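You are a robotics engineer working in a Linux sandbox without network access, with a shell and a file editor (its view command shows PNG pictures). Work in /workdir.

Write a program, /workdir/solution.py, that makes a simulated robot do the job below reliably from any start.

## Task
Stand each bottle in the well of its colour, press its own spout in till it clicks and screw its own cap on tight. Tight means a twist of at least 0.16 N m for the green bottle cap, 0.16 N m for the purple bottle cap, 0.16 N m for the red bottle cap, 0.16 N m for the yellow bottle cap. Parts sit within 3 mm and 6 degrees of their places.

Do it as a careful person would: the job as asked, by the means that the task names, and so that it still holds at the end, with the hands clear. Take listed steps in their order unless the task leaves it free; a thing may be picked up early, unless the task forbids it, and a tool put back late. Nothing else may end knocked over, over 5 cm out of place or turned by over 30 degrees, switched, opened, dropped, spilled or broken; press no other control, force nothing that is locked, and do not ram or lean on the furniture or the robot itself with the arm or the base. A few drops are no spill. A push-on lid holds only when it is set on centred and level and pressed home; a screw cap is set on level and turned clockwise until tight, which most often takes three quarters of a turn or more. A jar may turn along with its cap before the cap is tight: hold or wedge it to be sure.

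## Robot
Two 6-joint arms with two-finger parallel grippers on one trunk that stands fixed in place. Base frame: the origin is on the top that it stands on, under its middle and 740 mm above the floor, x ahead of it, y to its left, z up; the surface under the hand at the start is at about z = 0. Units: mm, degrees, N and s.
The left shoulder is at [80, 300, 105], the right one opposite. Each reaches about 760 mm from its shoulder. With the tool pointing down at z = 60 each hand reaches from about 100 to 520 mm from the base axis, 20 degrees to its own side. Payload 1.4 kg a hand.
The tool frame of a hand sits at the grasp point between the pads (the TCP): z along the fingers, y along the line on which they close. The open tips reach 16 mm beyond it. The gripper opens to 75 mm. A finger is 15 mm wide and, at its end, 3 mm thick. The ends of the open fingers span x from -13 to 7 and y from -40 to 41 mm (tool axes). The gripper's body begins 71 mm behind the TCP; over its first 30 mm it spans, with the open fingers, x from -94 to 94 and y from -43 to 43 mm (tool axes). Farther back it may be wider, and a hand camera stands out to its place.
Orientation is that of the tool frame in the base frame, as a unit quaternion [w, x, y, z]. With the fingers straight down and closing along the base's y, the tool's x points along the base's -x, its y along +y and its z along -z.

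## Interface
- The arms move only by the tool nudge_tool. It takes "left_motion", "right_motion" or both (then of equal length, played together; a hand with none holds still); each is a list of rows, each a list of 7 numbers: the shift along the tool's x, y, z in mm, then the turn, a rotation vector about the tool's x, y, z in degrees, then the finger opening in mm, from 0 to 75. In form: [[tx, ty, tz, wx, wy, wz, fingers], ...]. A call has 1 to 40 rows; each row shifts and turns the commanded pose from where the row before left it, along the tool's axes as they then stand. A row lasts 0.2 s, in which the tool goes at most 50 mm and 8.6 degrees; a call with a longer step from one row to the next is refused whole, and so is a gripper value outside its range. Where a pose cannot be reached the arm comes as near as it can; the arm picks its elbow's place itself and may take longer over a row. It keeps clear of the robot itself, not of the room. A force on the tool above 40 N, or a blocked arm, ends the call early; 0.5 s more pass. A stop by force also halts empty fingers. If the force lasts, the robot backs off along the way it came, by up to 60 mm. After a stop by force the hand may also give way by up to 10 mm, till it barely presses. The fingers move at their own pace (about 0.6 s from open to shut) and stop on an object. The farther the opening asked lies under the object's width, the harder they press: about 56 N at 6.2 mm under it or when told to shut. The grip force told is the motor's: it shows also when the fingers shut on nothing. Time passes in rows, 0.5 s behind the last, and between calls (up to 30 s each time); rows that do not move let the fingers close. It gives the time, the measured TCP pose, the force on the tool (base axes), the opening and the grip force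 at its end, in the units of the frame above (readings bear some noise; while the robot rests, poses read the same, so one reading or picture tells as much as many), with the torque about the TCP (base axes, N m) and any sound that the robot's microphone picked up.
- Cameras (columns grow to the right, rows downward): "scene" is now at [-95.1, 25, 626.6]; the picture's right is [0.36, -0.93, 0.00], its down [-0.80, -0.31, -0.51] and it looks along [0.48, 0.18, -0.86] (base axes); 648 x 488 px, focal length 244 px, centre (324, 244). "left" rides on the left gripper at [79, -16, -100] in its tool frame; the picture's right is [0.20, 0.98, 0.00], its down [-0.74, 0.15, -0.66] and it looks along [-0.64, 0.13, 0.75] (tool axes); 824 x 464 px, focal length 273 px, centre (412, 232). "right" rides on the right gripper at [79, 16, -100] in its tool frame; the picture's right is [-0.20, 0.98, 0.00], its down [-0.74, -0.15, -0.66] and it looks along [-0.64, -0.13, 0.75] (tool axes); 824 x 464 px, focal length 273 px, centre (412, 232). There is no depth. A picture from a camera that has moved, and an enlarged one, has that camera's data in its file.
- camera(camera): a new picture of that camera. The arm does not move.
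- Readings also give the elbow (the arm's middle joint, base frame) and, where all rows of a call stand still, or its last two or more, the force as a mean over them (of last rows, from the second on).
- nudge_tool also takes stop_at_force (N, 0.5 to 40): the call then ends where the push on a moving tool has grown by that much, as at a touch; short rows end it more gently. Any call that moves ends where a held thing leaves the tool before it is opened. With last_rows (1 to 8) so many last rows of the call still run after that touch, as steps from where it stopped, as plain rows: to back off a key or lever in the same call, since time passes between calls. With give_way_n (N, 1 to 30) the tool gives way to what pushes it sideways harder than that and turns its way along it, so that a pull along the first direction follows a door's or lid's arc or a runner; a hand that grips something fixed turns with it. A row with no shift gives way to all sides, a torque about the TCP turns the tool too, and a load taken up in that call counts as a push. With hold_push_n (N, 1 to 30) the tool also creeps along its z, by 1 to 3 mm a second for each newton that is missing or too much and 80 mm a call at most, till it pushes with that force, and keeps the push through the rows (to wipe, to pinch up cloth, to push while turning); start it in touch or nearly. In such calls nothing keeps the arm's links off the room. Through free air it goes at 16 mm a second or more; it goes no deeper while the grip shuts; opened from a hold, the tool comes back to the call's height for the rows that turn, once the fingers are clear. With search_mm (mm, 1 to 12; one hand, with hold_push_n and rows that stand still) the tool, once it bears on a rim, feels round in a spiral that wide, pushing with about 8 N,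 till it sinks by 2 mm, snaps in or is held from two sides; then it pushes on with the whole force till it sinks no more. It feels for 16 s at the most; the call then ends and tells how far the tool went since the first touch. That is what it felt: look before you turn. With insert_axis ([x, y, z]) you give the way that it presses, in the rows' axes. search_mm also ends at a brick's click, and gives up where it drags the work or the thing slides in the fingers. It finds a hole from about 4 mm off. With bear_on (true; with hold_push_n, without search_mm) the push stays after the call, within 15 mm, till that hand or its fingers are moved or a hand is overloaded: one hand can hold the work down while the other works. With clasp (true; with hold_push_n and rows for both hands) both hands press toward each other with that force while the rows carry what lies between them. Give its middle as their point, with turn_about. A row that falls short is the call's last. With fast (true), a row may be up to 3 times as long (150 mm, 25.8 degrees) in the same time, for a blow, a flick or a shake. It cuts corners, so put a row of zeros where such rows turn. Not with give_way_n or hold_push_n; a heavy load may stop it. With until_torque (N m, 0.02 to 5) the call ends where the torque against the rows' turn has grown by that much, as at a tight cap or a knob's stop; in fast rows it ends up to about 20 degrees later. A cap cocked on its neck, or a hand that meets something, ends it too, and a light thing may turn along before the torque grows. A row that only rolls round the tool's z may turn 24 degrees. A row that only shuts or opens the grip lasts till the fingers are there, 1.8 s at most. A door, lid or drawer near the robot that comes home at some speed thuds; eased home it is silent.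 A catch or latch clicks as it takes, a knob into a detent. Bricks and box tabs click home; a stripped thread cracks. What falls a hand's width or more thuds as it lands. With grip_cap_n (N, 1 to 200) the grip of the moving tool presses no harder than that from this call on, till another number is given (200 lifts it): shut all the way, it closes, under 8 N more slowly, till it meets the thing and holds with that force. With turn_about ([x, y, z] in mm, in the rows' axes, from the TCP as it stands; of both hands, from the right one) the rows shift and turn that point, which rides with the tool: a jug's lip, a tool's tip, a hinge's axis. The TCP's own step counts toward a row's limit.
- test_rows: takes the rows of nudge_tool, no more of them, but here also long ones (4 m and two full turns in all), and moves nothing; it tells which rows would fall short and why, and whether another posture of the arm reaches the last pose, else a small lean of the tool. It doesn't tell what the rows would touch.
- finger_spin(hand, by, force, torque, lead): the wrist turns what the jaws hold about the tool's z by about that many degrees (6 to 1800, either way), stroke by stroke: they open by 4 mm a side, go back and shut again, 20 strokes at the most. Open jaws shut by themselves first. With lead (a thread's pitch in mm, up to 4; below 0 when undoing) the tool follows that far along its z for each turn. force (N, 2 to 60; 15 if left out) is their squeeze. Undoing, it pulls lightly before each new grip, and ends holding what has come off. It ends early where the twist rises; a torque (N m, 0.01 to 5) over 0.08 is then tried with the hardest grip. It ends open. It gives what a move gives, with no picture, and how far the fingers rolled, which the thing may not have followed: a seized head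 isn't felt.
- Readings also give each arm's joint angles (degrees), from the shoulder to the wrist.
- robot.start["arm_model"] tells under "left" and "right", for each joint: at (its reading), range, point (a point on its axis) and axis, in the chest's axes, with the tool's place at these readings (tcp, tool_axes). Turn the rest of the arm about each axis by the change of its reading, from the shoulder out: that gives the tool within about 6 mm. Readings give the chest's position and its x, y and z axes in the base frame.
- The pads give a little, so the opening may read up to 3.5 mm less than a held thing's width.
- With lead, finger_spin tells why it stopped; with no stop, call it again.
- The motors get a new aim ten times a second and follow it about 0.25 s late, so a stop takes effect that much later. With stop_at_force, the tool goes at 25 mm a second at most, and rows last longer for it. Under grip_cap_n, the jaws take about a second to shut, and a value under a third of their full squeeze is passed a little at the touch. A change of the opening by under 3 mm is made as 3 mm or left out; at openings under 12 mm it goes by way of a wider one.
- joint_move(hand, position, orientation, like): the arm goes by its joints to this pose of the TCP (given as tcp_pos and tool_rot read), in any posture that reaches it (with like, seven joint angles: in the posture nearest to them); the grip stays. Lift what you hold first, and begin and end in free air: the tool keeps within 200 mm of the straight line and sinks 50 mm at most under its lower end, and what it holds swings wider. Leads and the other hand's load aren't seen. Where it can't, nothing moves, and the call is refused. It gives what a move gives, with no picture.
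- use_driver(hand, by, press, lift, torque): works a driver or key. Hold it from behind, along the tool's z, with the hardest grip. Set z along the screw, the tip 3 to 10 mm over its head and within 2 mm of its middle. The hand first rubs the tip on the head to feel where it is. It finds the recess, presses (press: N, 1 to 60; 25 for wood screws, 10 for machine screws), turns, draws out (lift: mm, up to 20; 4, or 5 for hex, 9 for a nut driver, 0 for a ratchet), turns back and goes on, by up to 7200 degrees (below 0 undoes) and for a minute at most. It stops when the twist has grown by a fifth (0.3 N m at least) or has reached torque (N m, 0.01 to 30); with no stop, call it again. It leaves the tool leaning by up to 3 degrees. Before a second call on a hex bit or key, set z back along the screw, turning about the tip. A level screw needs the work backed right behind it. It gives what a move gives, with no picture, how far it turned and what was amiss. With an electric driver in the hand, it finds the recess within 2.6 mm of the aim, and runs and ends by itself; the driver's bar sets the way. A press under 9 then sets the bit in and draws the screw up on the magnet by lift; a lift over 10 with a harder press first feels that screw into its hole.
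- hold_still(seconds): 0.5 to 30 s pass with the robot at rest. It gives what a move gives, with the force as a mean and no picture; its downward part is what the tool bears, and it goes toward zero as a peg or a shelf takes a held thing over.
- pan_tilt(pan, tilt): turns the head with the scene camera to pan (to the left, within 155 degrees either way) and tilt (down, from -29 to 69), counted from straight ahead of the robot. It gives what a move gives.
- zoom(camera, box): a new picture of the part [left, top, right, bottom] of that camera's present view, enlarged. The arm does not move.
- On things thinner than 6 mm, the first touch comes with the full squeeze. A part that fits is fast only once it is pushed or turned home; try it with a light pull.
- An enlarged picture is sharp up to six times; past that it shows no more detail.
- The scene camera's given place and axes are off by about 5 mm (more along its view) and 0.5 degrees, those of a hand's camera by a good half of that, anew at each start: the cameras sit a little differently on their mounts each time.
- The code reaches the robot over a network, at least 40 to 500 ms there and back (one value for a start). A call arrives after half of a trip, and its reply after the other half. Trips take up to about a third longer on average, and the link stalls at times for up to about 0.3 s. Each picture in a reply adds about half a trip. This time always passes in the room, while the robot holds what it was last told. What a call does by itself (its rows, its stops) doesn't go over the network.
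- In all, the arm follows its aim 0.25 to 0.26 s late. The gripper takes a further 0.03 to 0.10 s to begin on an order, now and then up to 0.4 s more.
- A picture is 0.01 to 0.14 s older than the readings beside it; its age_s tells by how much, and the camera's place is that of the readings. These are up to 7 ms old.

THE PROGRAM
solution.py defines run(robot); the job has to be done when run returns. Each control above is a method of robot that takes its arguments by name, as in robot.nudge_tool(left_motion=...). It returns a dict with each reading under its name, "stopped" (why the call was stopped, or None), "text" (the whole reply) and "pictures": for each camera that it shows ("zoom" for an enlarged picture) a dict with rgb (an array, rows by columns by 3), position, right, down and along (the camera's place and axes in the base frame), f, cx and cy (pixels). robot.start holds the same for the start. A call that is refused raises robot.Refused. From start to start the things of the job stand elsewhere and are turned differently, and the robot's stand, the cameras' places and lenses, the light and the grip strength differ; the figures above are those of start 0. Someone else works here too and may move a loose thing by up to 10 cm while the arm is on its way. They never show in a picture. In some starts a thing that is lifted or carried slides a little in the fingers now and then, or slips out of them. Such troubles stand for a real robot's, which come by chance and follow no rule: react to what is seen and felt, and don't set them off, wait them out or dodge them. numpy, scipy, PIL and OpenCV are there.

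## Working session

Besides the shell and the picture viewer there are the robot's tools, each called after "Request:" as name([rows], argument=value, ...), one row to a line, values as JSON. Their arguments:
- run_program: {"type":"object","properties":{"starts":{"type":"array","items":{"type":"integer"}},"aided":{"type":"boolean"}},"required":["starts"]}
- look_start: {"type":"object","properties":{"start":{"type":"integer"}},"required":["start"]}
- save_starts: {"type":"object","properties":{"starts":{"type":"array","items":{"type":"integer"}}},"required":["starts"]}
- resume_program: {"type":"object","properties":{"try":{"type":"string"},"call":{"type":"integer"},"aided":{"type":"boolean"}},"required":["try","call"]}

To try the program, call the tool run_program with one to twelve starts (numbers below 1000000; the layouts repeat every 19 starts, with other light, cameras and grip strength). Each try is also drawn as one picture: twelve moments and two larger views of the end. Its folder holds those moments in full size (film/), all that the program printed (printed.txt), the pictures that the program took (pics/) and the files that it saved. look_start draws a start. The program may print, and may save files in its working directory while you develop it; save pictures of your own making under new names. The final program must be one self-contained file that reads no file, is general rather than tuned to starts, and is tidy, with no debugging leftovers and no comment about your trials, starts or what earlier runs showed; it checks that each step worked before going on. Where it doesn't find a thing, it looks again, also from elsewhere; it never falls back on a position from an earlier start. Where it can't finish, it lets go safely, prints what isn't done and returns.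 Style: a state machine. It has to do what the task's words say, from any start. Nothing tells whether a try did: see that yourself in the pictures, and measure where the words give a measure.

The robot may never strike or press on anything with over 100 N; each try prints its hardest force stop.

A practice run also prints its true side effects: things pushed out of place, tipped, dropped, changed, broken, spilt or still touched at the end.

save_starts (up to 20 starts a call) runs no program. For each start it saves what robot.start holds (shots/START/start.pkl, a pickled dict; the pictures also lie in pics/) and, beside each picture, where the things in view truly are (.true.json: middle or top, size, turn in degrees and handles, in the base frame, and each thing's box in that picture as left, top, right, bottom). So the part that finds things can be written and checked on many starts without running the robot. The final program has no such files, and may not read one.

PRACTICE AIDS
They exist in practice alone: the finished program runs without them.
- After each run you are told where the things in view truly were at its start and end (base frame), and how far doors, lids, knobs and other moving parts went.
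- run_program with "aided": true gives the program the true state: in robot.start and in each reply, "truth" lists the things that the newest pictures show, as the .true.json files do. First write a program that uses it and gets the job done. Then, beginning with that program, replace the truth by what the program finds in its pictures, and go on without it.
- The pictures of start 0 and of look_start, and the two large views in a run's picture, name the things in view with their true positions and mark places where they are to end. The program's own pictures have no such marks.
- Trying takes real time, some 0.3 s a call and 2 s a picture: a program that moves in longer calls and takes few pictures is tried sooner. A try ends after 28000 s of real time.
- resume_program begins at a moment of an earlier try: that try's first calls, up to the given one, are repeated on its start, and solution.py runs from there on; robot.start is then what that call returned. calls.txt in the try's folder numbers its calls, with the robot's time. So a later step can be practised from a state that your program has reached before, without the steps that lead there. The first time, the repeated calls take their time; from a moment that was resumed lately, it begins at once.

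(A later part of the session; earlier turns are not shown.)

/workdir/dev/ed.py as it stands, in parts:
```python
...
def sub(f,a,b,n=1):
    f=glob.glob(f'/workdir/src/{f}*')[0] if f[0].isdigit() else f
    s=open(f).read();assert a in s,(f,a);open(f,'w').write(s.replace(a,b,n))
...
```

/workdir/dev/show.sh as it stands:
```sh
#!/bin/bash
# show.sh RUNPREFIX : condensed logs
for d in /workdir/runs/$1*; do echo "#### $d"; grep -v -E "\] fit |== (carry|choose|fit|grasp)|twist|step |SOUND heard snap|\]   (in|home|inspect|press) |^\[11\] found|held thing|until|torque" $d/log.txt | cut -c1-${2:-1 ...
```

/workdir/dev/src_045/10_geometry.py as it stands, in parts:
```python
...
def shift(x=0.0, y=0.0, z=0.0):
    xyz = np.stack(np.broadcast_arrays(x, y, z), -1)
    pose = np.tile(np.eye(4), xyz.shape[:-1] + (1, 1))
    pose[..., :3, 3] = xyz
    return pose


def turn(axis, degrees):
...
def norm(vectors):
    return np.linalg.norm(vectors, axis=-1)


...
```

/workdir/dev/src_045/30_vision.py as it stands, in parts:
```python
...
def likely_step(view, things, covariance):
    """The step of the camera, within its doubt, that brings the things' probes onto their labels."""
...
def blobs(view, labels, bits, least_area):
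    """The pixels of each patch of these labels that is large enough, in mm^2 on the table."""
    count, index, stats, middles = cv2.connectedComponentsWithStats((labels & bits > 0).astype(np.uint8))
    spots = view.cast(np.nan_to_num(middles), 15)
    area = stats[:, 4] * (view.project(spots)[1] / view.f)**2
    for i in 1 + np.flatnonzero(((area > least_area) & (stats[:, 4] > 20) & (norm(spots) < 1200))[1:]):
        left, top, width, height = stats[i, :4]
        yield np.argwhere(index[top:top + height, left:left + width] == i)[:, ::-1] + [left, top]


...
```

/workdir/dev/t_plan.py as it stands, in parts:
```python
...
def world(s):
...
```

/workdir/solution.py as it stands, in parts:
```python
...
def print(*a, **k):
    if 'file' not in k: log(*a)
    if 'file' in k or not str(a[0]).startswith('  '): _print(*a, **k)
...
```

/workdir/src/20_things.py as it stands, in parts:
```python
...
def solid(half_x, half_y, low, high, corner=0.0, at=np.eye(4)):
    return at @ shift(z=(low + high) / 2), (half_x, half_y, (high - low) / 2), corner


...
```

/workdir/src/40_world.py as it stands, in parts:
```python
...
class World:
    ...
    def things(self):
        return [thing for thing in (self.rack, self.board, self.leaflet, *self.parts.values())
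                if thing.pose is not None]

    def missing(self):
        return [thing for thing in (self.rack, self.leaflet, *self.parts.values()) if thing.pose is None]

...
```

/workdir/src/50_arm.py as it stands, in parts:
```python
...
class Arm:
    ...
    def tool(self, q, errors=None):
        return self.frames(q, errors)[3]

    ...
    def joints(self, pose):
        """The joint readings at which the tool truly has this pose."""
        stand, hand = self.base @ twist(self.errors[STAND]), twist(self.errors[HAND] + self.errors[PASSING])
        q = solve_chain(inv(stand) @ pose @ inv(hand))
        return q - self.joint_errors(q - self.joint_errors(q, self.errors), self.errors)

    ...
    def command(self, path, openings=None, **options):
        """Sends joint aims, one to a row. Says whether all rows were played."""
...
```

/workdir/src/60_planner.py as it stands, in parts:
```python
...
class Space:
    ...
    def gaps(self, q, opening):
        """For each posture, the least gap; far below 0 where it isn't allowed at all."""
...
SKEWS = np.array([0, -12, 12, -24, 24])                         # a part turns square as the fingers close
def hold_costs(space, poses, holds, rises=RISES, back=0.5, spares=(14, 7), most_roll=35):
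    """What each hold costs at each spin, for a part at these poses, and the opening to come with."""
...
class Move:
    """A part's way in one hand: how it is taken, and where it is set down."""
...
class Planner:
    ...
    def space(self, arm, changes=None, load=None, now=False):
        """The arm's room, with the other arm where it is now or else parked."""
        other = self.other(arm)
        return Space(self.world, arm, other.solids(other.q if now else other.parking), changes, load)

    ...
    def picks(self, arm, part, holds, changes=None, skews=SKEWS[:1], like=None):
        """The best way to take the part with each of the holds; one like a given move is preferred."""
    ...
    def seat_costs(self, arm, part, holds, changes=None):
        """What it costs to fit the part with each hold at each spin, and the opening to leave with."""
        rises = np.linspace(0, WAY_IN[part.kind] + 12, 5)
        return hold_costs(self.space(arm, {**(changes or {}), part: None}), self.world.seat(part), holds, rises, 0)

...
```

Request:
run_program(starts=[176,179,178,162,164,165,166,167,169,170,187,171])

```text
start 176: the program ran to its end; ended at 1683 s after 872 calls; force stops 0; side effects: none; picture: runs/049_start176/film.png
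truly, at the start (base frame, mm): green bottle middle [452.0, 63.0, 44.0], turned -134.0 degrees; purple bottle middle [286.0, 209.0, 44.0], turned -109.0 degrees; red bottle middle [496.0, 171.0, 44.0], turned 20.0 degrees; yellow bottle middle [423.0, 273.0, 44.0], turned 84.0 degrees; green spout middle [10.0, 89.0, 11.0], turned -82.0 degrees; green bottle cap middle [223.0, 138.0, 16.0], turned -180.0 degrees; purple spout middle [284.0, -332.0, 11.0], turned 55.0 degrees; purple bottle cap middle [473.0, -40.0, 16.0], turned 62.0 degrees; red spout middle [186.0, 84.0, 11.0], turned 60.0 degrees; red bottle cap middle [346.0, -65.0, 16.0], turned 161.0 degrees; yellow spout middle [432.0, -114.0, 11.0], turned -156.0 degrees; yellow bottle cap middle [280.0, -205.0, 16.0], turned -52.0 degrees; bottle leaflet middle [541.0, -208.0, 133.0], turned -138.0 degrees; spout board middle [34.0, -119.0, 8.0], turned -135.0 degrees
truly, at the end (base frame, mm): green bottle middle [386.0, 120.0, 52.0], turned -138.0 degrees; purple bottle middle [335.0, 69.0, 52.0], turned -138.0 degrees; red bottle middle [284.0, 18.0, 52.0], turned -48.0 degrees; yellow bottle middle [233.0, -33.0, 52.0], turned 42.0 degrees; green bottle cap middle [386.0, 120.0, 101.0], turned 132.0 degrees; purple spout middle [335.0, 69.0, 102.0], turned -112.0 degrees; purple bottle cap middle [335.0, 69.0, 101.0], turned 162.0 degrees; red bottle cap middle [284.0, 18.0, 101.0], turned -136.0 degrees; yellow bottle cap middle [233.0, -33.0, 101.0], turned -167.0 degrees; spout board middle [34.0, -119.0, 8.0], turned -135.0 degrees
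All bottles stand in their wells, with spouts in and caps tight.
calls 872 done gb pb rb yb gc pc rc yc gs ps rs ys

start 179: the program ran to its end; ended at 2154 s after 1132 calls; force stops 0; side effects: none; picture: runs/049_start179/film.png
truly, at the start (base frame, mm): green bottle middle [275.0, 70.0, 44.0], turned 50.0 degrees; purple bottle middle [210.0, -119.0, 44.0], turned 84.0 degrees; red bottle middle [229.0, 35.0, 44.0], turned -50.0 degrees; yellow bottle middle [134.0, 187.0, 44.0], turned 89.0 degrees; green spout middle [569.0, -79.0, 11.0], turned -116.0 degrees; green bottle cap middle [312.0, -345.0, 16.0], turned 36.0 degrees; purple spout middle [597.0, -147.0, 11.0], turned 26.0 degrees; purple bottle cap middle [380.0, -447.0, 16.0], turned 19.0 degrees; red spout middle [656.0, -533.0, 11.0], turned -163.0 degrees; red bottle cap middle [755.0, -323.0, 16.0], turned -155.0 degrees; yellow spout middle [447.0, 26.0, 11.0], turned -84.0 degrees; yellow bottle cap middle [544.0, -283.0, 16.0], turned -18.0 degrees; spout board middle [543.0, -390.0, 8.0], turned -45.0 degrees; bottle leaflet middle [617.0, 132.0, 133.0], turned -45.0 degrees
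truly, at the end (base frame, mm): green bottle middle [304.0, -38.0, 52.0], turned 42.0 degrees; purple bottle middle [355.0, -89.0, 52.0], turned 133.0 degrees; red bottle middle [406.0, -140.0, 52.0], turned -47.0 degrees; yellow bottle middle [457.0, -191.0, 52.0], turned 42.0 degrees; green bottle cap middle [304.0, -38.0, 101.0], turned -150.0 degrees; purple bottle cap middle [355.0, -89.0, 101.0], turned -93.0 degrees; red spout middle [406.0, -140.0, 102.0], turned 142.0 degrees; red bottle cap middle [406.0, -140.0, 101.0], turned 160.0 degrees; yellow bottle cap middle [457.0, -191.0, 101.0], turned -108.0 degrees; spout board middle [543.0, -390.0, 8.0], turned -45.0 degrees
All bottles stand in their wells, with spouts in and caps tight.
calls 1132 done gb pb rb yb gc pc rc yc gs ps rs ys

start 178: the program ran to its end; ended at 1822 s after 956 calls; force stops 0; side effects: none; picture: runs/049_start178/film.png
truly, at the start (base frame, mm): green bottle middle [587.0, 325.0, 44.0], turned 69.0 degrees; purple bottle middle [360.0, 241.0, 44.0], turned -123.0 degrees; red bottle middle [641.0, 183.0, 44.0], turned 118.0 degrees; yellow bottle middle [777.0, 362.0, 44.0], turned 159.0 degrees; green spout middle [286.0, 146.0, 11.0], turned 137.0 degrees; green bottle cap middle [337.0, -7.0, 16.0], turned -116.0 degrees; purple spout middle [268.0, 16.0, 11.0], turned -76.0 degrees; purple bottle cap middle [412.0, 32.0, 16.0], turned 137.0 degrees; red spout middle [318.0, -97.0, 11.0], turned 178.0 degrees; red bottle cap middle [296.0, 315.0, 16.0], turned -169.0 degrees; yellow spout middle [446.0, 348.0, 11.0], turned -18.0 degrees; yellow bottle cap middle [138.0, 108.0, 16.0], turned -62.0 degrees; spout board middle [175.0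, 23.0, 8.0], turned -135.0 degrees; bottle leaflet middle [702.0, -13.0, 133.0], turned -140.0 degrees
truly, at the end (base frame, mm): green bottle middle [528.0, 262.0, 52.0], turned 42.0 degrees; purple bottle middle [477.0, 211.0, 52.0], turned -137.0 degrees; red bottle middle [426.0, 160.0, 52.0], turned 42.0 degrees; yellow bottle middle [375.0, 109.0, 52.0], turned 133.0 degrees; green bottle cap middle [528.0, 262.0, 101.0], turned 162.0 degrees; purple bottle cap middle [477.0, 211.0, 101.0], turned -123.0 degrees; red bottle cap middle [426.0, 160.0, 101.0], turned 164.0 degrees; yellow bottle cap middle [375.0, 109.0, 101.0], turned -121.0 degrees
All bottles stand in their wells, with spouts in and caps tight.
calls 956 done gb pb rb yb gc pc rc yc gs ps rs ys

start 162: the program ran to its end; ended at 1867 s after 916 calls; force stops 0; side effects: none; picture: runs/049_start162/film.png
truly, at the start (base frame, mm): green bottle middle [620.0, 364.0, 44.0], turned 163.0 degrees; purple bottle middle [639.0, 194.0, 44.0], turned 137.0 degrees; red bottle middle [529.0, 61.0, 44.0], turned 83.0 degrees; yellow bottle middle [398.0, 288.0, 44.0], turned -106.0 degrees; green spout middle [157.0, -150.0, 11.0], turned 45.0 degrees; green bottle cap middle [398.0, -4.0, 16.0], turned 41.0 degrees; purple spout middle [148.0, 128.0, 11.0], turned 17.0 degrees; purple bottle cap middle [39.0, -138.0, 16.0], turned 52.0 degrees; red spout middle [317.0, 228.0, 11.0], turned 10.0 degrees; red bottle cap middle [240.0, -152.0, 16.0], turned 107.0 degrees; yellow spout middle [490.0, 130.0, 11.0], turned -26.0 degrees; yellow bottle cap middle [395.0, -169.0, 16.0], turned 97.0 degrees; bottle leaflet middle [688.0, -28.0, 133.0], turned -134.0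 degrees; spout board middle [140.0, -13.0, 8.0], turned -135.0 degrees
truly, at the end (base frame, mm): green bottle middle [492.0, 226.0, 52.0], turned 132.0 degrees; purple bottle middle [441.0, 175.0, 52.0], turned 133.0 degrees; red bottle middle [390.0, 124.0, 52.0], turned 43.0 degrees; yellow bottle middle [339.0, 74.0, 52.0], turned -137.0 degrees; green bottle cap middle [492.0, 226.0, 101.0], turned 162.0 degrees; purple bottle cap middle [441.0, 175.0, 101.0], turned 147.0 degrees; red bottle cap middle [390.0, 124.0, 101.0], turned -137.0 degrees; yellow bottle cap middle [339.0, 74.0, 101.0], turned -121.0 degrees
All bottles stand in their wells, with spouts in and caps tight.
calls 916 done gb pb rb yb gc pc rc yc gs ps rs ys

start 164: the program ran to its end; ended at 1753 s after 863 calls; force stops 0; side effects: none; picture: runs/049_start164/film.png
truly, at the start (base frame, mm): green bottle middle [615.0, 175.0, 44.0], turned 4.0 degrees; purple bottle middle [641.0, 244.0, 44.0], turned 10.0 degrees; red bottle middle [310.0, 143.0, 44.0], turned -157.0 degrees; green spout middle [225.0, -144.0, 11.0], turned -55.0 degrees; green bottle cap middle [446.0, -21.0, 16.0], turned -145.0 degrees; purple spout middle [253.0, -225.0, 11.0], turned -128.0 degrees; purple bottle cap middle [93.0, 133.0, 16.0], turned -135.0 degrees; red spout middle [230.0, -46.0, 11.0], turned -176.0 degrees; red bottle cap middle [315.0, -66.0, 16.0], turned 76.0 degrees; yellow spout middle [178.0, 110.0, 11.0], turned 95.0 degrees; yellow bottle cap middle [408.0, -80.0, 16.0], turned 128.0 degrees; spout board middle [105.0, -48.0, 8.0], turned -135.0 degrees; bottle leaflet middle [601.0, -123.0, 133.0], turned -129.0 degrees
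truly, at the end (base frame, mm): green bottle middle [457.0, 191.0, 52.0], turned -47.0 degrees; purple bottle middle [406.0, 140.0, 52.0], turned -47.0 degrees; red bottle middle [355.0, 89.0, 52.0], turned -137.0 degrees; yellow bottle middle [304.0, 38.0, 52.0], turned 42.0 degrees; green bottle cap middle [457.0, 191.0, 101.0], turned 134.0 degrees; purple bottle cap middle [406.0, 140.0, 101.0], turned 133.0 degrees; red bottle cap middle [355.0, 89.0, 101.0], turned -60.0 degrees; yellow bottle cap middle [304.0, 38.0, 101.0], turned -123.0 degrees
All bottles stand in their wells, with spouts in and caps tight.
calls 863 done gb pb rb yb gc pc rc yc gs ps rs ys

start 165: the program ran to its end; ended at 1684 s after 873 calls; force stops 0; side effects: none; picture: runs/049_start165/film.png
truly, at the start (base frame, mm): green bottle middle [567.0, 125.0, 44.0], turned 50.0 degrees; purple bottle middle [619.0, 86.0, 44.0], turned -44.0 degrees; red bottle middle [355.0, 255.0, 44.0], turned 75.0 degrees; yellow bottle middle [457.0, 355.0, 44.0], turned 121.0 degrees; green spout middle [370.0, 25.0, 11.0], turned 179.0 degrees; green bottle cap middle [267.0, 266.0, 16.0], turned -85.0 degrees; purple spout middle [290.0, -73.0, 11.0], turned -154.0 degrees; purple bottle cap middle [348.0, -130.0, 16.0], turned -57.0 degrees; red spout middle [90.0, -141.0, 11.0], turned 107.0 degrees; red bottle cap middle [359.0, -232.0, 16.0], turned -41.0 degrees; yellow spout middle [229.0, 317.0, 11.0], turned 45.0 degrees; yellow bottle cap middle [527.0, 59.0, 16.0], turned 25.0 degrees; spout board middle [175.0, 23.0, 8.0], turned -135.0 degrees
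truly, at the end (base frame, mm): green bottle middle [528.0, 262.0, 52.0], turned 43.0 degrees; purple bottle middle [477.0, 211.0, 52.0], turned -47.0 degrees; red bottle middle [426.0, 160.0, 52.0], turned 42.0 degrees; yellow bottle middle [375.0, 109.0, 52.0], turned 43.0 degrees; green bottle cap middle [528.0, 262.0, 101.0], turned 178.0 degrees; purple bottle cap middle [477.0, 211.0, 101.0], turned -153.0 degrees; red bottle cap middle [426.0, 160.0, 101.0], turned -139.0 degrees; yellow bottle cap middle [375.0, 109.0, 101.0], turned -61.0 degrees
All bottles stand in their wells, with spouts in and caps tight.
calls 873 done gb pb rb yb gc pc rc yc gs ps rs ys

start 166: the program ran to its end; ended at 1795 s after 925 calls; force stops 0; side effects: none; picture: runs/049_start166/film.png
truly, at the start (base frame, mm): green bottle middle [28.0, 108.0, 44.0], turned -8.0 degrees; purple bottle middle [300.0, -156.0, 44.0], turned 180.0 degrees; red bottle middle [183.0, -34.0, 44.0], turned -176.0 degrees; yellow bottle middle [347.0, 31.0, 44.0], turned 109.0 degrees; green spout middle [545.0, -86.0, 11.0], turned -33.0 degrees; green bottle cap middle [766.0, -284.0, 16.0], turned -115.0 degrees; purple spout middle [474.0, -527.0, 11.0], turned -83.0 degrees; purple bottle cap middle [167.0, -132.0, 16.0], turned -45.0 degrees; red spout middle [468.0, -426.0, 11.0], turned 47.0 degrees; red bottle cap middle [707.0, -139.0, 16.0], turned -86.0 degrees; yellow spout middle [558.0, -277.0, 11.0], turned -144.0 degrees; yellow bottle cap middle [672.0, -365.0, 16.0], turned 128.0 degrees; spout board middle [543.0, -390.0, 8.0], turned -45.0 degrees; bottle leaflet middle [604.0, 138.0, 133.0], turned -43.0 degrees
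truly, at the end (base frame, mm): green bottle middle [304.0, -38.0, 52.0], turned -138.0 degrees; purple bottle middle [355.0, -89.0, 52.0], turned -138.0 degrees; red bottle middle [406.0, -140.0, 52.0], turned 133.0 degrees; yellow bottle middle [457.0, -191.0, 52.0], turned 133.0 degrees; green bottle cap middle [304.0, -38.0, 101.0], turned 172.0 degrees; purple bottle cap middle [355.0, -89.0, 101.0], turned -108.0 degrees; red bottle cap middle [406.0, -140.0, 101.0], turned -108.0 degrees; yellow spout middle [457.0, -191.0, 102.0], turned 164.0 degrees; yellow bottle cap middle [457.0, -191.0, 101.0], turned 160.0 degrees; spout board middle [543.0, -390.0, 8.0], turned -45.0 degrees
All bottles stand in their wells, with spouts in and caps tight.
calls 925 done gb pb rb yb gc pc rc yc gs ps rs ys

start 167: the program ran to its end; ended at 2045 s after 994 calls; force stops 0; side effects: none; picture: runs/049_start167/film.png
truly, at the start (base frame, mm): green bottle middle [610.0, 255.0, 44.0], turned -156.0 degrees; purple bottle middle [475.0, 280.0, 44.0], turned 72.0 degrees; red bottle middle [526.0, 134.0, 44.0], turned 27.0 degrees; yellow bottle middle [725.0, 111.0, 44.0], turned 156.0 degrees; green spout middle [218.0, -48.0, 11.0], turned -88.0 degrees; green bottle cap middle [-5.0, -182.0, 16.0], turned 26.0 degrees; purple spout middle [218.0, -203.0, 11.0], turned -162.0 degrees; purple bottle cap middle [234.0, -117.0, 16.0], turned -110.0 degrees; red spout middle [307.0, 199.0, 11.0], turned 147.0 degrees; red bottle cap middle [409.0, -57.0, 16.0], turned 49.0 degrees; yellow spout middle [393.0, 191.0, 11.0], turned 69.0 degrees; yellow bottle cap middle [458.0, 8.0, 16.0], turned -17.0 degrees; bottle leaflet middle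 [600.0, -149.0, 133.0], turned -137.0 degrees; spout board middle [105.0, -48.0, 8.0], turned -135.0 degrees
truly, at the end (base frame, mm): green bottle middle [457.0, 191.0, 52.0], turned 132.0 degrees; purple bottle middle [406.0, 140.0, 52.0], turned 45.0 degrees; red bottle middle [355.0, 89.0, 52.0], turned 43.0 degrees; yellow bottle middle [304.0, 38.0, 52.0], turned 133.0 degrees; green bottle cap middle [457.0, 191.0, 101.0], turned 163.0 degrees; purple bottle cap middle [406.0, 140.0, 101.0], turned 13.0 degrees; red bottle cap middle [355.0, 89.0, 101.0], turned 162.0 degrees; yellow bottle cap middle [304.0, 38.0, 101.0], turned -168.0 degrees
grasp: the fingers closed to 23.3 mm on the yellow spout
grasp: the fingers closed to 19.2 mm on the yellow spout
All bottles stand in their wells, with spouts in and caps tight.
calls 994 done gb pb rb yb gc pc rc yc gs ps rs ys

start 169: the program ran to its end; ended at 1650 s after 829 calls; force stops 0; side effects: none; picture: runs/049_start169/film.png
truly, at the start (base frame, mm): green bottle middle [605.0, 400.0, 44.0], turned -162.0 degrees; purple bottle middle [330.0, 209.0, 44.0], turned 27.0 degrees; red bottle middle [433.0, 344.0, 44.0], turned -28.0 degrees; yellow bottle middle [313.0, 279.0, 44.0], turned 64.0 degrees; green spout middle [404.0, -107.0, 11.0], turned -69.0 degrees; green bottle cap middle [367.0, -156.0, 16.0], turned -123.0 degrees; purple spout middle [328.0, -106.0, 11.0], turned -29.0 degrees; purple bottle cap middle [260.0, -77.0, 16.0], turned 73.0 degrees; red spout middle [183.0, -148.0, 11.0], turned -94.0 degrees; red bottle cap middle [242.0, 228.0, 16.0], turned 69.0 degrees; yellow spout middle [545.0, 31.0, 11.0], turned -73.0 degrees; yellow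 bottle cap middle [438.0, 5.0, 16.0], turned 120.0 degrees; bottle leaflet middle [676.0, -45.0, 133.0], turned -139.0 degrees; spout board middle [140.0, -13.0, 8.0], turned -135.0 degrees
truly, at the end (base frame, mm): green bottle middle [492.0, 226.0, 52.0], turned 132.0 degrees; purple bottle middle [441.0, 175.0, 52.0], turned 43.0 degrees; red bottle middle [390.0, 124.0, 52.0], turned -48.0 degrees; yellow bottle middle [339.0, 73.0, 52.0], turned 43.0 degrees; green bottle cap middle [492.0, 226.0, 101.0], turned 162.0 degrees; purple bottle cap middle [441.0, 175.0, 101.0], turned 148.0 degrees; red bottle cap middle [390.0, 124.0, 101.0], turned 148.0 degrees; yellow bottle cap middle [339.0, 73.0, 101.0], turned -137.0 degrees
All bottles stand in their wells, with spouts in and caps tight.
calls 829 done gb pb rb yb gc pc rc yc gs ps rs ys

start 170: the program ran to its end; ended at 1775 s after 853 calls; force stops 0; side effects: none; picture: runs/049_start170/film.png
truly, at the start (base frame, mm): green bottle middle [521.0, 347.0, 44.0], turned -99.0 degrees; purple bottle middle [678.0, 196.0, 44.0], turned -168.0 degrees; red bottle middle [445.0, 267.0, 44.0], turned -168.0 degrees; yellow bottle middle [349.0, 330.0, 44.0], turned 122.0 degrees; green spout middle [273.0, 295.0, 11.0], turned -175.0 degrees; green bottle cap middle [138.0, -121.0, 16.0], turned -83.0 degrees; purple spout middle [285.0, -3.0, 11.0], turned -38.0 degrees; purple bottle cap middle [346.0, -74.0, 16.0], turned -67.0 degrees; red spout middle [252.0, 181.0, 11.0], turned -13.0 degrees; red bottle cap middle [488.0, 102.0, 16.0], turned 161.0 degrees; yellow spout middle [170.0, 143.0, 11.0], turned -1.0 degrees; yellow bottle cap middle [471.0, 19.0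, 16.0], turned 95.0 degrees; spout board middle [175.0, 23.0, 8.0], turned -135.0 degrees; bottle leaflet middle [703.0, -14.0, 133.0], turned -127.0 degrees
truly, at the end (base frame, mm): green bottle middle [527.0, 262.0, 52.0], turned -138.0 degrees; purple bottle middle [477.0, 211.0, 52.0], turned 132.0 degrees; red bottle middle [426.0, 160.0, 52.0], turned 133.0 degrees; yellow bottle middle [375.0, 109.0, 52.0], turned 42.0 degrees; green bottle cap middle [527.0, 262.0, 101.0], turned 104.0 degrees; purple bottle cap middle [477.0, 211.0, 101.0], turned -152.0 degrees; red bottle cap middle [426.0, 160.0, 101.0], turned 108.0 degrees; yellow bottle cap middle [375.0, 109.0, 101.0], turned 165.0 degrees
All bottles stand in their wells, with spouts in and caps tight.
calls 853 done gb pb rb yb gc pc rc yc gs ps rs ys

start 187: the program ran to its end; ended at 1885 s after 911 calls; force stops 0; side effects: none; picture: runs/049_start187/film.png
truly, at the start (base frame, mm): green bottle middle [179.0, 579.0, 44.0], turned -129.0 degrees; purple bottle middle [386.0, 621.0, 44.0], turned -41.0 degrees; red bottle middle [353.0, 286.0, 44.0], turned -140.0 degrees; yellow bottle middle [366.0, 554.0, 44.0], turned 98.0 degrees; green spout middle [285.0, 249.0, 24.0], turned 9.0 degrees; green bottle cap middle [393.0, 381.0, 16.0], turned 56.0 degrees; purple spout middle [338.0, 3.0, 11.0], turned 39.0 degrees; purple bottle cap middle [303.0, 95.0, 16.0], turned 101.0 degrees; red bottle cap middle [462.0, -87.0, 16.0], turned -138.0 degrees; yellow spout middle [359.0, 218.0, 11.0], turned 150.0 degrees; yellow bottle cap middle [66.0, 121.0, 16.0], turned -3.0 degrees; bottle leaflet middle [570.0, 274.0, 133.0], turned -85.0 degrees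; spout board middle [208.0, 40.0, 8.0], turned -90.0 degrees
truly, at the end (base frame, mm): green bottle middle [288.0, 458.0, 52.0], turned 178.0 degrees; purple bottle middle [288.0, 386.0, 52.0], turned -92.0 degrees; red bottle middle [288.0, 314.0, 52.0], turned 177.0 degrees; yellow bottle middle [288.0, 242.0, 52.0], turned 87.0 degrees; green bottle cap middle [288.0, 458.0, 101.0], turned 147.0 degrees; purple bottle cap middle [288.0, 386.0, 101.0], turned 147.0 degrees; red bottle cap middle [288.0, 314.0, 101.0], turned -97.0 degrees; yellow bottle cap middle [288.0, 242.0, 101.0], turned -153.0 degrees
All bottles stand in their wells, with spouts in and caps tight.
calls 911 done gb pb rb yb gc pc rc yc gs ps rs ys

start 171: the program ran to its end; ended at 1731 s after 914 calls; force stops 0; side effects: none; picture: runs/049_start171/film.png
truly, at the start (base frame, mm): green bottle middle [603.0, 465.0, 44.0], turned 75.0 degrees; purple bottle middle [599.0, 290.0, 44.0], turned -133.0 degrees; red bottle middle [306.0, 174.0, 44.0], turned 180.0 degrees; yellow bottle middle [714.0, 129.0, 44.0], turned -63.0 degrees; green spout middle [423.0, 56.0, 11.0], turned -80.0 degrees; green bottle cap middle [482.0, 36.0, 16.0], turned 28.0 degrees; purple spout middle [455.0, 103.0, 11.0], turned 150.0 degrees; purple bottle cap middle [585.0, 119.0, 16.0], turned -50.0 degrees; red spout middle [364.0, 3.0, 11.0], turned -162.0 degrees; red bottle cap middle [239.0, 224.0, 16.0], turned 122.0 degrees; yellow spout middle [262.0, -6.0, 11.0], turned 135.0 degrees; yellow bottle cap middle [204.0, -147.0, 16.0], turned -46.0 degrees; bottle leaflet middle [557.0, -139.0, 133.0], turned -129.0 degrees; spout board middle [140.0, -13.0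, 8.0], turned -135.0 degrees
truly, at the end (base frame, mm): green bottle middle [492.0, 226.0, 52.0], turned 42.0 degrees; purple bottle middle [441.0, 175.0, 52.0], turned -137.0 degrees; red bottle middle [390.0, 124.0, 52.0], turned 133.0 degrees; yellow bottle middle [339.0, 74.0, 52.0], turned -137.0 degrees; green bottle cap middle [492.0, 226.0, 101.0], turned 145.0 degrees; purple bottle cap middle [441.0, 175.0, 101.0], turned -140.0 degrees; red bottle cap middle [390.0, 124.0, 101.0], turned 118.0 degrees; yellow bottle cap middle [339.0, 74.0, 101.0], turned -122.0 degrees
All bottles stand in their wells, with spouts in and caps tight.
calls 914 done gb pb rb yb gc pc rc yc gs ps rs ys
```

```bash
cd /workdir; cp -r src dev/src_049
sh dev/show.sh 049_start167 150 | head -90
```

```text
#### /workdir/runs/049_start167
[0] == fold t=0 cpu=1
[2] == survey t=8 cpu=1
[12] == calibrate t=0 cpu=12
[27] == calibrate t=0 cpu=16
[42] == approach purple bottle left  cost 2.2 w36 o50.0 pitch 70 t=0 cpu=27
[81] == approach green bottle left  cost 2.2 w36 o50.0 pitch 60 t=0 cpu=36
[116]   wiggled [ 1.  -0.4 14.3] [-1.3, 0.1, -0.8]
[125] == approach red bottle left  cost 2.3 w36 o50.0 pitch 70 t=0 cpu=45
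[168] == approach yellow bottle left  cost 3.2 w36 o50.0 pitch 30 t=0 cpu=53
[206]   wiggled [ 0.2 -1.  19.4] [0.7, -0.3, -0.9]
[215] == approach purple spout right  cost 4.3 w20.4 o34.4 pitch 70 t=0 cpu=55
[244]   wiggled [-1.4  0.7  2.6] [-0.4, -1.2, 0.7]
[249] == press t=0 cpu=56
[270] == approach green spout right  cost 5.3 w20.4 o34.4 pitch 80 t=0 cpu=58
[305]   wiggled [-0.4 -0.2  3.1] [-1.2, -1.3, 0.3]
[310] == press t=0 cpu=60
[328] == approach red spout left stage cost 8.7 w20.4 o34.4 pitch 80 t=0 cpu=65
[344] == lay_down t=640 cpu=69
[355] == approach red spout right  cost 4.4 w20.4 o34.4 pitch 70 t=0 cpu=70
[393] == press t=0 cpu=72
[420] == approach yellow spout left stage cost 16.7 w32 o48.0 pitch 45 t=0 cpu=80
[438] grasp: the fingers closed to 23.3 mm on the yellow spout
[438] == recover t=792 cpu=81
[443] == approach yellow spout left stage cost 16.5 w13.5 o27.4 pitch 75 t=0 cpu=88
[457] grasp: the fingers closed to 19.2 mm on the yellow spout
[457] == recover t=828 cpu=89
[462] == approach yellow spout left stage cost 15.6 w13.5 o36.4 pitch 60 t=0 cpu=96
[480] == lay_down t=876 cpu=101
[494] == approach yellow spout left  cost 4.7 w20.4 o34.4 pitch 70 t=0 cpu=102
[529] == press t=0 cpu=103
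[552] == approach purple cap right  cost 3.7 w32 o46.0 pitch 80 t=0 cpu=106
[555] changed purple cap [ 242.8 -120.2   15.7] [302.4 -41.9  15.8] dot 0.8 ev 1.28
[557] == approach red cap right  cost 4.9 w32 o46.0 pitch 50 t=0 cpu=108
[585]   wiggled [ 1.2  1.1 15.9] [0.0, -2.5, 1.8]
[593]   wiggled [ 3.7  0.1 15.9] [-0.6, 0.2, 1.3]
[607] == screw t=0 cpu=110
[666] == approach yellow cap left  cost 8.1 w32 o46.0 pitch 70 t=0 cpu=112
[712] == screw t=0 cpu=115
[760] == approach green cap right stage cost 16.3 w32 o56.0 pitch 48 t=0 cpu=124
[777] == lay_down t=1542 cpu=134
[793] == approach green cap left  cost 2.3 w32 o46.0 pitch 60 t=0 cpu=135
[826] == screw t=0 cpu=137
[880] == approach purple cap left stage cost 9.1 w32 o46.0 pitch 90 t=0 cpu=145
[898] == lay_down t=1825 cpu=150
[908] == approach purple cap left  cost 2.5 w32 o46.0 pitch 60 t=0 cpu=151
[942] == screw t=0 cpu=153
[994] == report t=2045 cpu=154
[994] All bottles stand in their wells, with spouts in and caps tight.
```

View /workdir/runs/049_start167/film.png

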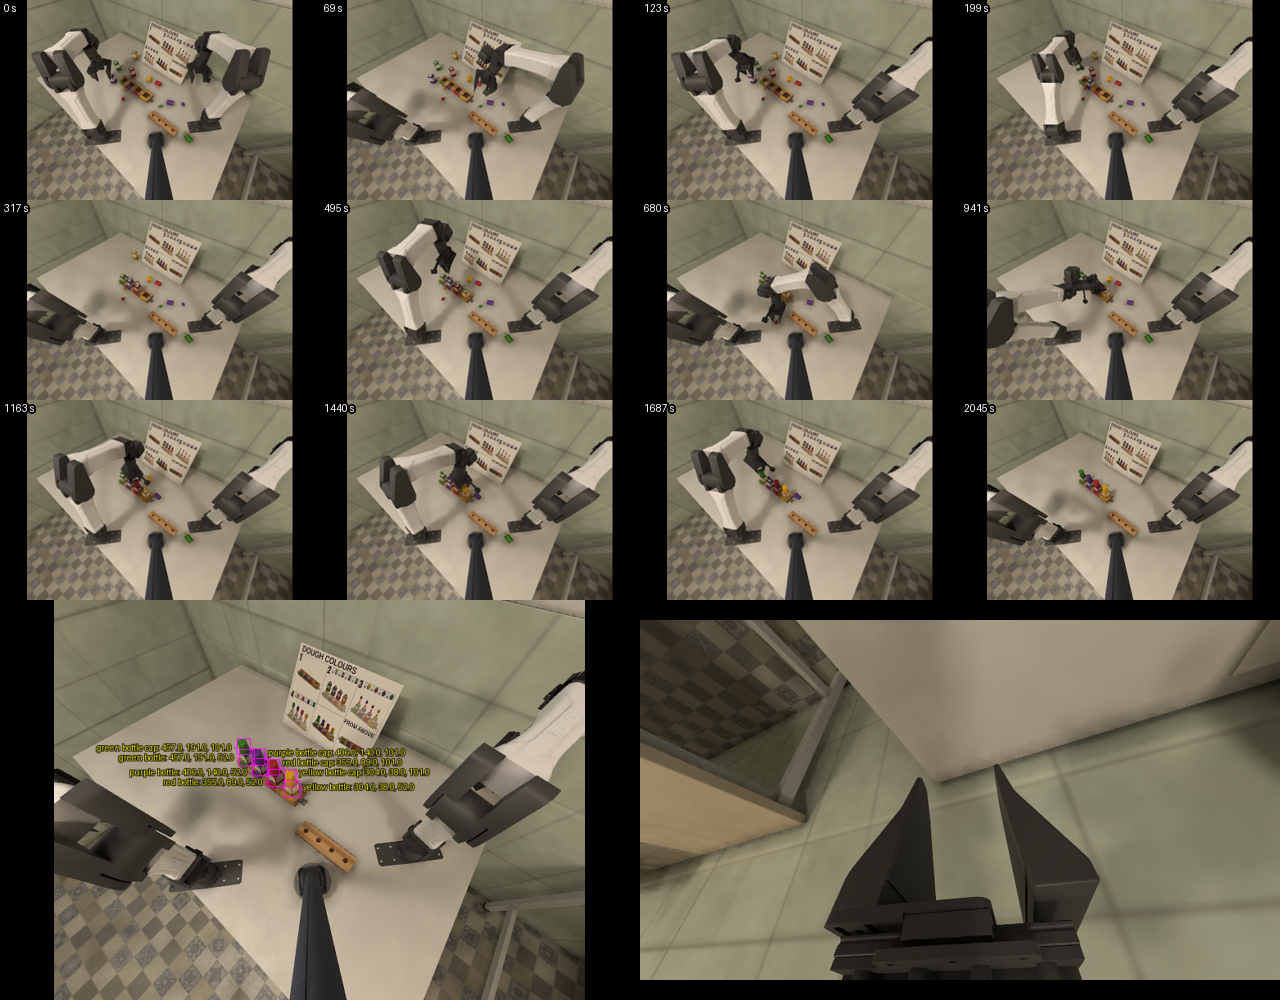

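```bash
cd /workdir && sh dev/show.sh 049 150 | grep -v -E "wiggled|== (press|screw|lay_down|fold|survey|calibrate|report)|All bottles" | grep -v -E "approach .* (left|right)  cost [0-7]\." | head -120
```

```text
#### /workdir/runs/049_start162
[277] == approach red spout left  cost 8.2 w20.4 o34.4 pitch 50 t=0 cpu=34
[283] changed red spout [320.6 220.2  10.2] [325.7 221.5  10.2] dot -1.0 ev 0.00
[285] changed red spout [325.  220.5  10.2] [320.1 220.3  10.2] dot -1.0 ev 0.00
[335] == approach yellow spout left  cost 9.5 w20.4 o34.4 pitch 70 t=0 cpu=38
[404] == approach green spout left stage cost 8.2 w20.4 o34.4 pitch 80 t=0 cpu=44
[799] == approach purple cap right stage cost 8.3 w32 o46.0 pitch 90 t=0 cpu=68
#### /workdir/runs/049_start164
[738] == approach green cap right stage cost 6.2 w32 o46.0 pitch 70 t=0 cpu=64
#### /workdir/runs/049_start165
[280] == approach yellow spout left  cost 9.2 w20.4 o44.4 pitch 60 t=0 cpu=38
[326] == approach green spout left stage cost 8.7 w20.4 o34.4 pitch 80 t=0 cpu=43
[414] == approach red spout right stage cost 12.6 w32 o46.0 pitch 60 t=0 cpu=55
#### /workdir/runs/049_start166
[27] changed red cap [ 706.9 -151.5   15.8] [ 706.1 -151.5   15.8] dot -1.0 ev 0.30
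[268] changed red cap [ 706.6 -151.6   15.8] [ 706.8 -151.7   15.8] dot -1.0 ev 0.18
[271] changed green spout [543.3 -98.1  11.8] [547.5 -96.1  10.2] dot 0.7 ev 0.00
[330] == approach purple spout right  cost 8.1 w20.4 o36.4 pitch 60 t=0 cpu=41
[384] == approach yellow spout right stage cost 7.8 w20.4 o34.4 pitch 80 t=0 cpu=48
[557] == approach green cap right stage cost 15.2 w44 o60.0 pitch 35 t=0 cpu=64
[592] changed green cap [ 207.2 -191.2   15.8] [ 188.1 -207.7   15.8] dot 1.0 ev 2.01
[674] == approach red cap right stage cost 8.7 w44 o58.0 pitch 40 t=0 cpu=89
[793] == approach yellow cap right stage cost 8.1 w32 o46.0 pitch 40 t=0 cpu=113
#### /workdir/runs/049_start167
[328] == approach red spout left stage cost 8.7 w20.4 o34.4 pitch 80 t=0 cpu=65
[420] == approach yellow spout left stage cost 16.7 w32 o48.0 pitch 45 t=0 cpu=80
[438] grasp: the fingers closed to 23.3 mm on the yellow spout
[438] == recover t=792 cpu=81
[443] == approach yellow spout left stage cost 16.5 w13.5 o27.4 pitch 75 t=0 cpu=88
[457] grasp: the fingers closed to 19.2 mm on the yellow spout
[457] == recover t=828 cpu=89
[462] == approach yellow spout left stage cost 15.6 w13.5 o36.4 pitch 60 t=0 cpu=96
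[555] changed purple cap [ 242.8 -120.2   15.7] [302.4 -41.9  15.8] dot 0.8 ev 1.28
[666] == approach yellow cap left  cost 8.1 w32 o46.0 pitch 70 t=0 cpu=112
[760] == approach green cap right stage cost 16.3 w32 o56.0 pitch 48 t=0 cpu=124
[880] == approach purple cap left stage cost 9.1 w32 o46.0 pitch 90 t=0 cpu=145
#### /workdir/runs/049_start169
[401] == approach yellow spout left  cost 8.0 w20.4 o34.4 pitch 60 t=0 cpu=41
#### /workdir/runs/049_start170
[734] == approach red cap right stage cost 8.9 w44 o58.0 pitch 40 t=0 cpu=72
#### /workdir/runs/049_start171
[126] == approach purple cap left stage cost 6.2 w32 o46.0 pitch 60 t=0 cpu=37
[380] == approach green spout right stage cost 10.0 w20.4 o34.4 pitch 60 t=0 cpu=56
[476] == approach purple spout left stage cost 12.1 w20.4 o36.4 pitch 80 t=0 cpu=71
#### /workdir/runs/049_start176
[339] == approach green spout left stage cost 14.5 w32 o39.0 pitch 60 t=0 cpu=51
[431] == approach yellow spout right stage cost 8.3 w20.4 o34.4 pitch 70 t=0 cpu=65
#### /workdir/runs/049_start178
[171] == approach yellow bottle left stage cost 8.2 w21.5 o35.5 pitch 13 t=0 cpu=31
[428] == approach green spout left stage cost 8.7 w20.4 o34.4 pitch 70 t=0 cpu=50
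#### /workdir/runs/049_start179
[42] == approach purple spout right stage cost 9.1 w20.4 o34.4 pitch 60 t=0 cpu=25
[311] == approach yellow spout left  cost 8.7 w20.4 o36.4 pitch 70 t=0 cpu=51
[442] == approach green spout left stage cost 11.2 w32 o46.0 pitch 45 t=0 cpu=63
[547] == approach red spout right stage cost 12.2 w20.4 o36.4 pitch 40 t=0 cpu=75
[972] == approach red cap right stage cost 13.0 w32 o56.0 pitch 35 t=0 cpu=101
#### /workdir/runs/049_start187
[15] found red spout [209.7 400.4  10.2] tilt 90 ev 0.00
[15] found yellow bottle [383.3 557.   44. ] tilt 0 ev 0.00
[17] changed green spout [303.3 254.1  18.1] [299.  250.3  24. ] dot -0.5 ev 0.00
[19] found green bottle [193.5 583.2  44. ] tilt 0 ev 0.00
[44] == search t=0 cpu=19
[66] found purple bottle [402.7 621.6  44. ] tilt 0 ev 0.00
[68] == approach green spout left stage cost 18.2 w10 o17.0 pitch 90 t=0 cpu=32
[427] == approach red spout left stage cost 12.2 w32 o46.0 pitch 75 t=0 cpu=58
[784] == approach red cap right stage cost 8.4 w32 o46.0 pitch 80 t=0 cpu=84
```

```bash
cd /workdir && python build.py final && wc solution.py && grep -n "print(" solution.py && df -h /workdir | tail -1 && du -sh runs && cat > dev/unused.py <<'E'
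import ast,collections,re
s=open('/workdir/solution.py').read();t=ast.parse(s)
loads=collections.Counter()
for n in ast.walk(t):
    if isinstance(n,ast.Name) and isinstance(n.ctx,ast.Load): loads[n.id]+=1
    if isinstance(n,ast.Attribute) and isinstance(n.ctx,ast.Load): loads[n.attr]+=1
for n in ast.walk(t):
    if isinstance(n,(ast.FunctionDef,ast.ClassDef)) and not loads[n.name] and not n.name.startswith('__'): print('unused def',n.name)
    if isinstance(n,ast.Attribute) and isinstance(n.ctx,ast.Store) and not loads[n.attr]: print('unused attr',n.attr,n.lineno)
    if isinstance(n,ast.Name) and isinstance(n.ctx,ast.Store) and not loads[n.id] and n.id!='_': print('unused name',n.id,n.lineno)
    if isinstance(n,ast.FunctionDef):
        used={m.id for m in ast.walk(n) if isinstance(m,ast.Name) and isinstance(m.ctx,ast.Load)}
        st={m.id for m in ast.walk(n) if isinstance(m,ast.Name) and isinstance(m.ctx,ast.Store)}|{a.arg for a in n.args.args}
        for v in st-used-{'_','self'}: print('unused local',n.name,v)
print('longest lines',sorted((len(l) for l in s.splitlines()),reverse=True)[:12], 'over 120:',sum(len(l)>120 for l in s.splitlines()))
E
python dev/unused.py
```

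```text
  2005  12301 103039 solution.py
1543:            print(f'{state.__name__}: {trouble}')
2001:        print('Not done: ' + ', '.join(left) if left else 'All bottles stand in their wells, with spouts in and caps tight.')
/dev/vda        252G   13G   69G  16% /
11G	runs
unused local blobs count
longest lines [135, 134, 128, 126, 125, 125, 124, 124, 124, 123, 122, 122] over 120: 18
```

```bash
cd /workdir && awk 'length>120{print FILENAME":"FNR": "$0}' src/*.py; cat dev/ed.py
```

```text
src/30_vision.py:272:                 self.agreement.append(np.nansum(np.exp(-0.5 * (gap / slack)**2)) / max((0.5 + 0.5 * in_sight).sum(), 50))
src/30_vision.py:319:     return robot.zoom(camera=camera, box=[round(edge) for edge in (*(middle - half), *(middle + half))])['pictures']['zoom']
src/40_world.py:26:         return {thing: thing.last_pose if thing.pose is None else thing.pose for thing in self.things() + self.missing()}
src/60_planner.py:32:     solids = [solid(50, 50, 0, 62, 50), solid(32, 32, 0, 700, 32), solid(20, 20, 0, 600, 20, shift(z=100) @ turn(Y, -12))]
src/60_planner.py:67:                 near = near[(low[axis, near] < at[axis, 3] + extent[axis]) & (high[axis, near] > at[axis, 3] - extent[axis])]
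src/60_planner.py:72:                 gap = np.hypot(np.maximum(aside, 0), np.maximum(over[:, 2], 0)) + np.minimum(np.maximum(aside, over[:, 2]), 0)
src/60_planner.py:167: FAR_REACHES = ((82, 70, 0), (82, 77, 0), (85, 80.6, 0), (85, 84.3, 18), (85, 84.3, -18), (85, 86.8, 25), (85, 86.8, -25))
src/60_planner.py:291:                 costs += 3 * (norm((tools - move.tool)[..., :3, :3]).max(-1) < 0.3) * (norm(tools[..., :3, 3] - move.tool[:3, 3]) < 15)
src/60_planner.py:297:             moves.append(Move(costs[skew, i, spin] + hold.cost, part, arm, hold, tools[skew, i, spin], openings[skew, i, spin]))
src/60_planner.py:323:                 for move, cost in zip(self.picks(arm, part, holds_left, skews=SKEWS[:3], like=like), seat_costs[seat_costs < np.inf]):
src/60_planner.py:344:                 picks = hold_costs(self.space(arm, changes), poses, [holds[i] for i in best], spares=(14,), most_roll=10)[0]
src/60_planner.py:350:         costs = costs + hold_costs(self.space(arm, {part: None}), poses, [hold], spares=(10,), most_roll=27)[0].min((1, 2))
src/60_planner.py:428:         loose = [part for part in self.world.parts.values() if part.pose is not None and part.pending and not part.placed]
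src/60_planner.py:444:         return next(filter(None, map(self.staged, blockers)), None) or next(filter(None, map(self.hopeful, parts)), None)
src/70_job.py:200:             first = likely_step(view, [thing for thing in self.world.things() if thing is not self.world.leaflet], doubt)
src/70_job.py:339:         return shift(*(np.multiply.outer(ahead, np.cross(across, [0, 0, 1])) + np.multiply.outer(aside, across)).T) @ pose
src/70_job.py:452:             return arm.command(arm.joints(cap.pose @ turn(Z, -angles) @ shift(z=-sink) @ on_cap) + bias, opening, **options)
src/70_job.py:511:         print('Not done: ' + ', '.join(left) if left else 'All bottles stand in their wells, with spouts in and caps tight.')
import glob
def sub(f,a,b,n=1):
    f=glob.glob(f'/workdir/src/{f}*')[0] if f[0].isdigit() else f
    s=open(f).read();assert a in s,(f,a);open(f,'w').write(s.replace(a,b,n))
def between(f,a,b,new):
    f=glob.glob(f'/workdir/src/{f}*')[0] if f[0].isdigit() else f
    s=open(f).read();i=s.index(a);j=s.index(b,i) if b else len(s);open(f,'w').write(s[:i]+new+s[j:])
```

```bash
cd /workdir && cat > /tmp/e4.py <<'E'
exec(open('dev/ed.py').read())
sub('30',"""                self.agreement.append(np.nansum(np.exp(-0.5 * (gap / slack)**2)) / max((0.5 + 0.5 * in_sight).sum(), 50))
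""","""                met = np.nansum(np.exp(-0.5 * (gap / slack)**2))
                self.agreement.append(met / max((0.5 + 0.5 * in_sight).sum(), 50))
""")
sub('30',"""    return robot.zoom(camera=camera, box=[round(edge) for edge in (*(middle - half), *(middle + half))])['pictures']['zoom']""",
"""    box = [round(edge) for edge in (*(middle - half), *(middle + half))]
    return robot.zoom(camera=camera, box=box)['pictures']['zoom']""")
sub('30',"    count, index, stats, middles =","    _, index, stats, middles =")
sub('40',"""        return {thing: thing.last_pose if thing.pose is None else thing.pose for thing in self.things() + self.missing()}
""","""        return {thing: thing.pose for thing in self.things()} | {thing: thing.last_pose for thing in self.missing()}
""")
sub('60',"""    solids = [solid(50, 50, 0, 62, 50), solid(32, 32, 0, 700, 32), solid(20, 20, 0, 600, 20, shift(z=100) @ turn(Y, -12))]
""",'''    """The head's mast with its foot, and the stands of the arms."""
    leaning = shift(z=100) @ turn(Y, -12)
    solids = [solid(50, 50, 0, 62, 50), solid(32, 32, 0, 700, 32), solid(20, 20, 0, 600, 20, leaning)]
''')
sub('60',"""                near = near[(low[axis, near] < at[axis, 3] + extent[axis]) & (high[axis, near] > at[axis, 3] - extent[axis])]
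""","""                near = near[(low[axis, near] < at[axis, 3] + extent[axis])
                            & (high[axis, near] > at[axis, 3] - extent[axis])]
""")
sub('60',"""                gap = np.hypot(np.maximum(aside, 0), np.maximum(over[:, 2], 0)) + np.minimum(np.maximum(aside, over[:, 2]), 0)
                gaps[near] = np.minimum(gaps[near], gap - radii[near])
""","""                outside = np.hypot(np.maximum(aside, 0), np.maximum(over[:, Z], 0))
                inside = np.minimum(np.maximum(aside, over[:, Z]), 0)
                gaps[near] = np.minimum(gaps[near], outside + inside - radii[near])
""")
sub('60',"""FAR_REACHES = ((82, 70, 0), (82, 77, 0), (85, 80.6, 0), (85, 84.3, 18), (85, 84.3, -18), (85, 86.8, 25), (85, 86.8, -25))
""","""FAR_REACHES = ((82, 70, 0), (82, 77, 0), (85, 80.6, 0),
               (85, 84.3, 18), (85, 84.3, -18), (85, 86.8, 25), (85, 86.8, -25))
""")
sub('60',"""                costs += 3 * (norm((tools - move.tool)[..., :3, :3]).max(-1) < 0.3) * (norm(tools[..., :3, 3] - move.tool[:3, 3]) < 15)
""","""                apart = tools - move.tool
                costs += 3 * (norm(apart[..., :3, :3]).max(-1) < 0.3) * (norm(apart[..., :3, 3]) < 15)
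""")
sub('60',"""            moves.append(Move(costs[skew, i, spin] + hold.cost, part, arm, hold, tools[skew, i, spin], openings[skew, i, spin]))
""","""            best = skew, i, spin
            moves.append(Move(costs[best] + hold.cost, part, arm, hold, tools[best], openings[best]))
""")
sub('60',"""                for move, cost in zip(self.picks(arm, part, holds_left, skews=SKEWS[:3], like=like), seat_costs[seat_costs < np.inf]):
""","""                picks = self.picks(arm, part, holds_left, skews=SKEWS[:3], like=like)
                for move, cost in zip(picks, seat_costs[seat_costs < np.inf]):
""")
sub('60',"""                picks = hold_costs(self.space(arm, changes), poses, [holds[i] for i in best], spares=(14,), most_roll=10)[0]
""","""                picks, _ = hold_costs(self.space(arm, changes), poses, [holds[i] for i in best],
                                      spares=(14,), most_roll=10)
""")
sub('60',"""        costs = costs + hold_costs(self.space(arm, {part: None}), poses, [hold], spares=(10,), most_roll=27)[0].min((1, 2))
""","""        laying, _ = hold_costs(self.space(arm, {part: None}), poses, [hold], spares=(10,), most_roll=27)
        costs = costs + laying.min((1, 2))
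""")
sub('60',"""        loose = [part for part in self.world.parts.values() if part.pose is not None and part.pending and not part.placed]
""","""        loose = [part for part in self.world.things() if part.colour and part.pending and not part.placed]
""")
sub('60',"""        return next(filter(None, map(self.staged, blockers)), None) or next(filter(None, map(self.hopeful, parts)), None)
""","""        clearing = next(filter(None, map(self.staged, blockers)), None)
        return clearing or next(filter(None, map(self.hopeful, parts)), None)
""")
sub('70',"""            first = likely_step(view, [thing for thing in self.world.things() if thing is not self.world.leaflet], doubt)
""","""            first = likely_step(view, [thing for thing in self.world.things() if thing.kind != 'leaflet'], doubt)
""")
sub('70',"""        return shift(*(np.multiply.outer(ahead, np.cross(across, [0, 0, 1])) + np.multiply.outer(aside, across)).T) @ pose
""","""        offset = np.multiply.outer(ahead, np.cross(across, [0, 0, 1])) + np.multiply.outer(aside, across)
        return shift(*offset.T) @ pose
""")
sub('70',"""            return arm.command(arm.joints(cap.pose @ turn(Z, -angles) @ shift(z=-sink) @ on_cap) + bias, opening, **options)
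""","""            tools = cap.pose @ turn(Z, -angles) @ shift(z=-sink) @ on_cap
            return arm.command(arm.joints(tools) + bias, opening, **options)
""")
sub('70',"""        print('Not done: ' + ', '.join(left) if left else 'All bottles stand in their wells, with spouts in and caps tight.')
""","""        print('Not done: ' + ', '.join(left) if left else 'All bottles are in their wells, spouts in and caps tight.')
""")
E
python /tmp/e4.py && python --version && python build.py final && python dev/unused.py && python build.py && timeout 500 python dev/t_seq.py 8 15 && python build.py final
```

```text
Python 3.13.15
longest lines [120, 120, 120, 120, 120, 120, 119, 119, 119, 119, 118, 118] over 120: 0
8 28s psR9s gbR2 pbL2 rbR2 ybR4 psL4 ysL8k gsL11s gsL4 rsR10s rsL4 gcR4 ycR5 pcR6k rcR10s rcL3
15 52s gbL2 pbL2 rbL2 ybL3 psR4 gsR5 rsL9s rsL5 ysL16sk ysL5 pcR4 rcR5 ycR9k!560 gcR14sk!7 gcL2
```

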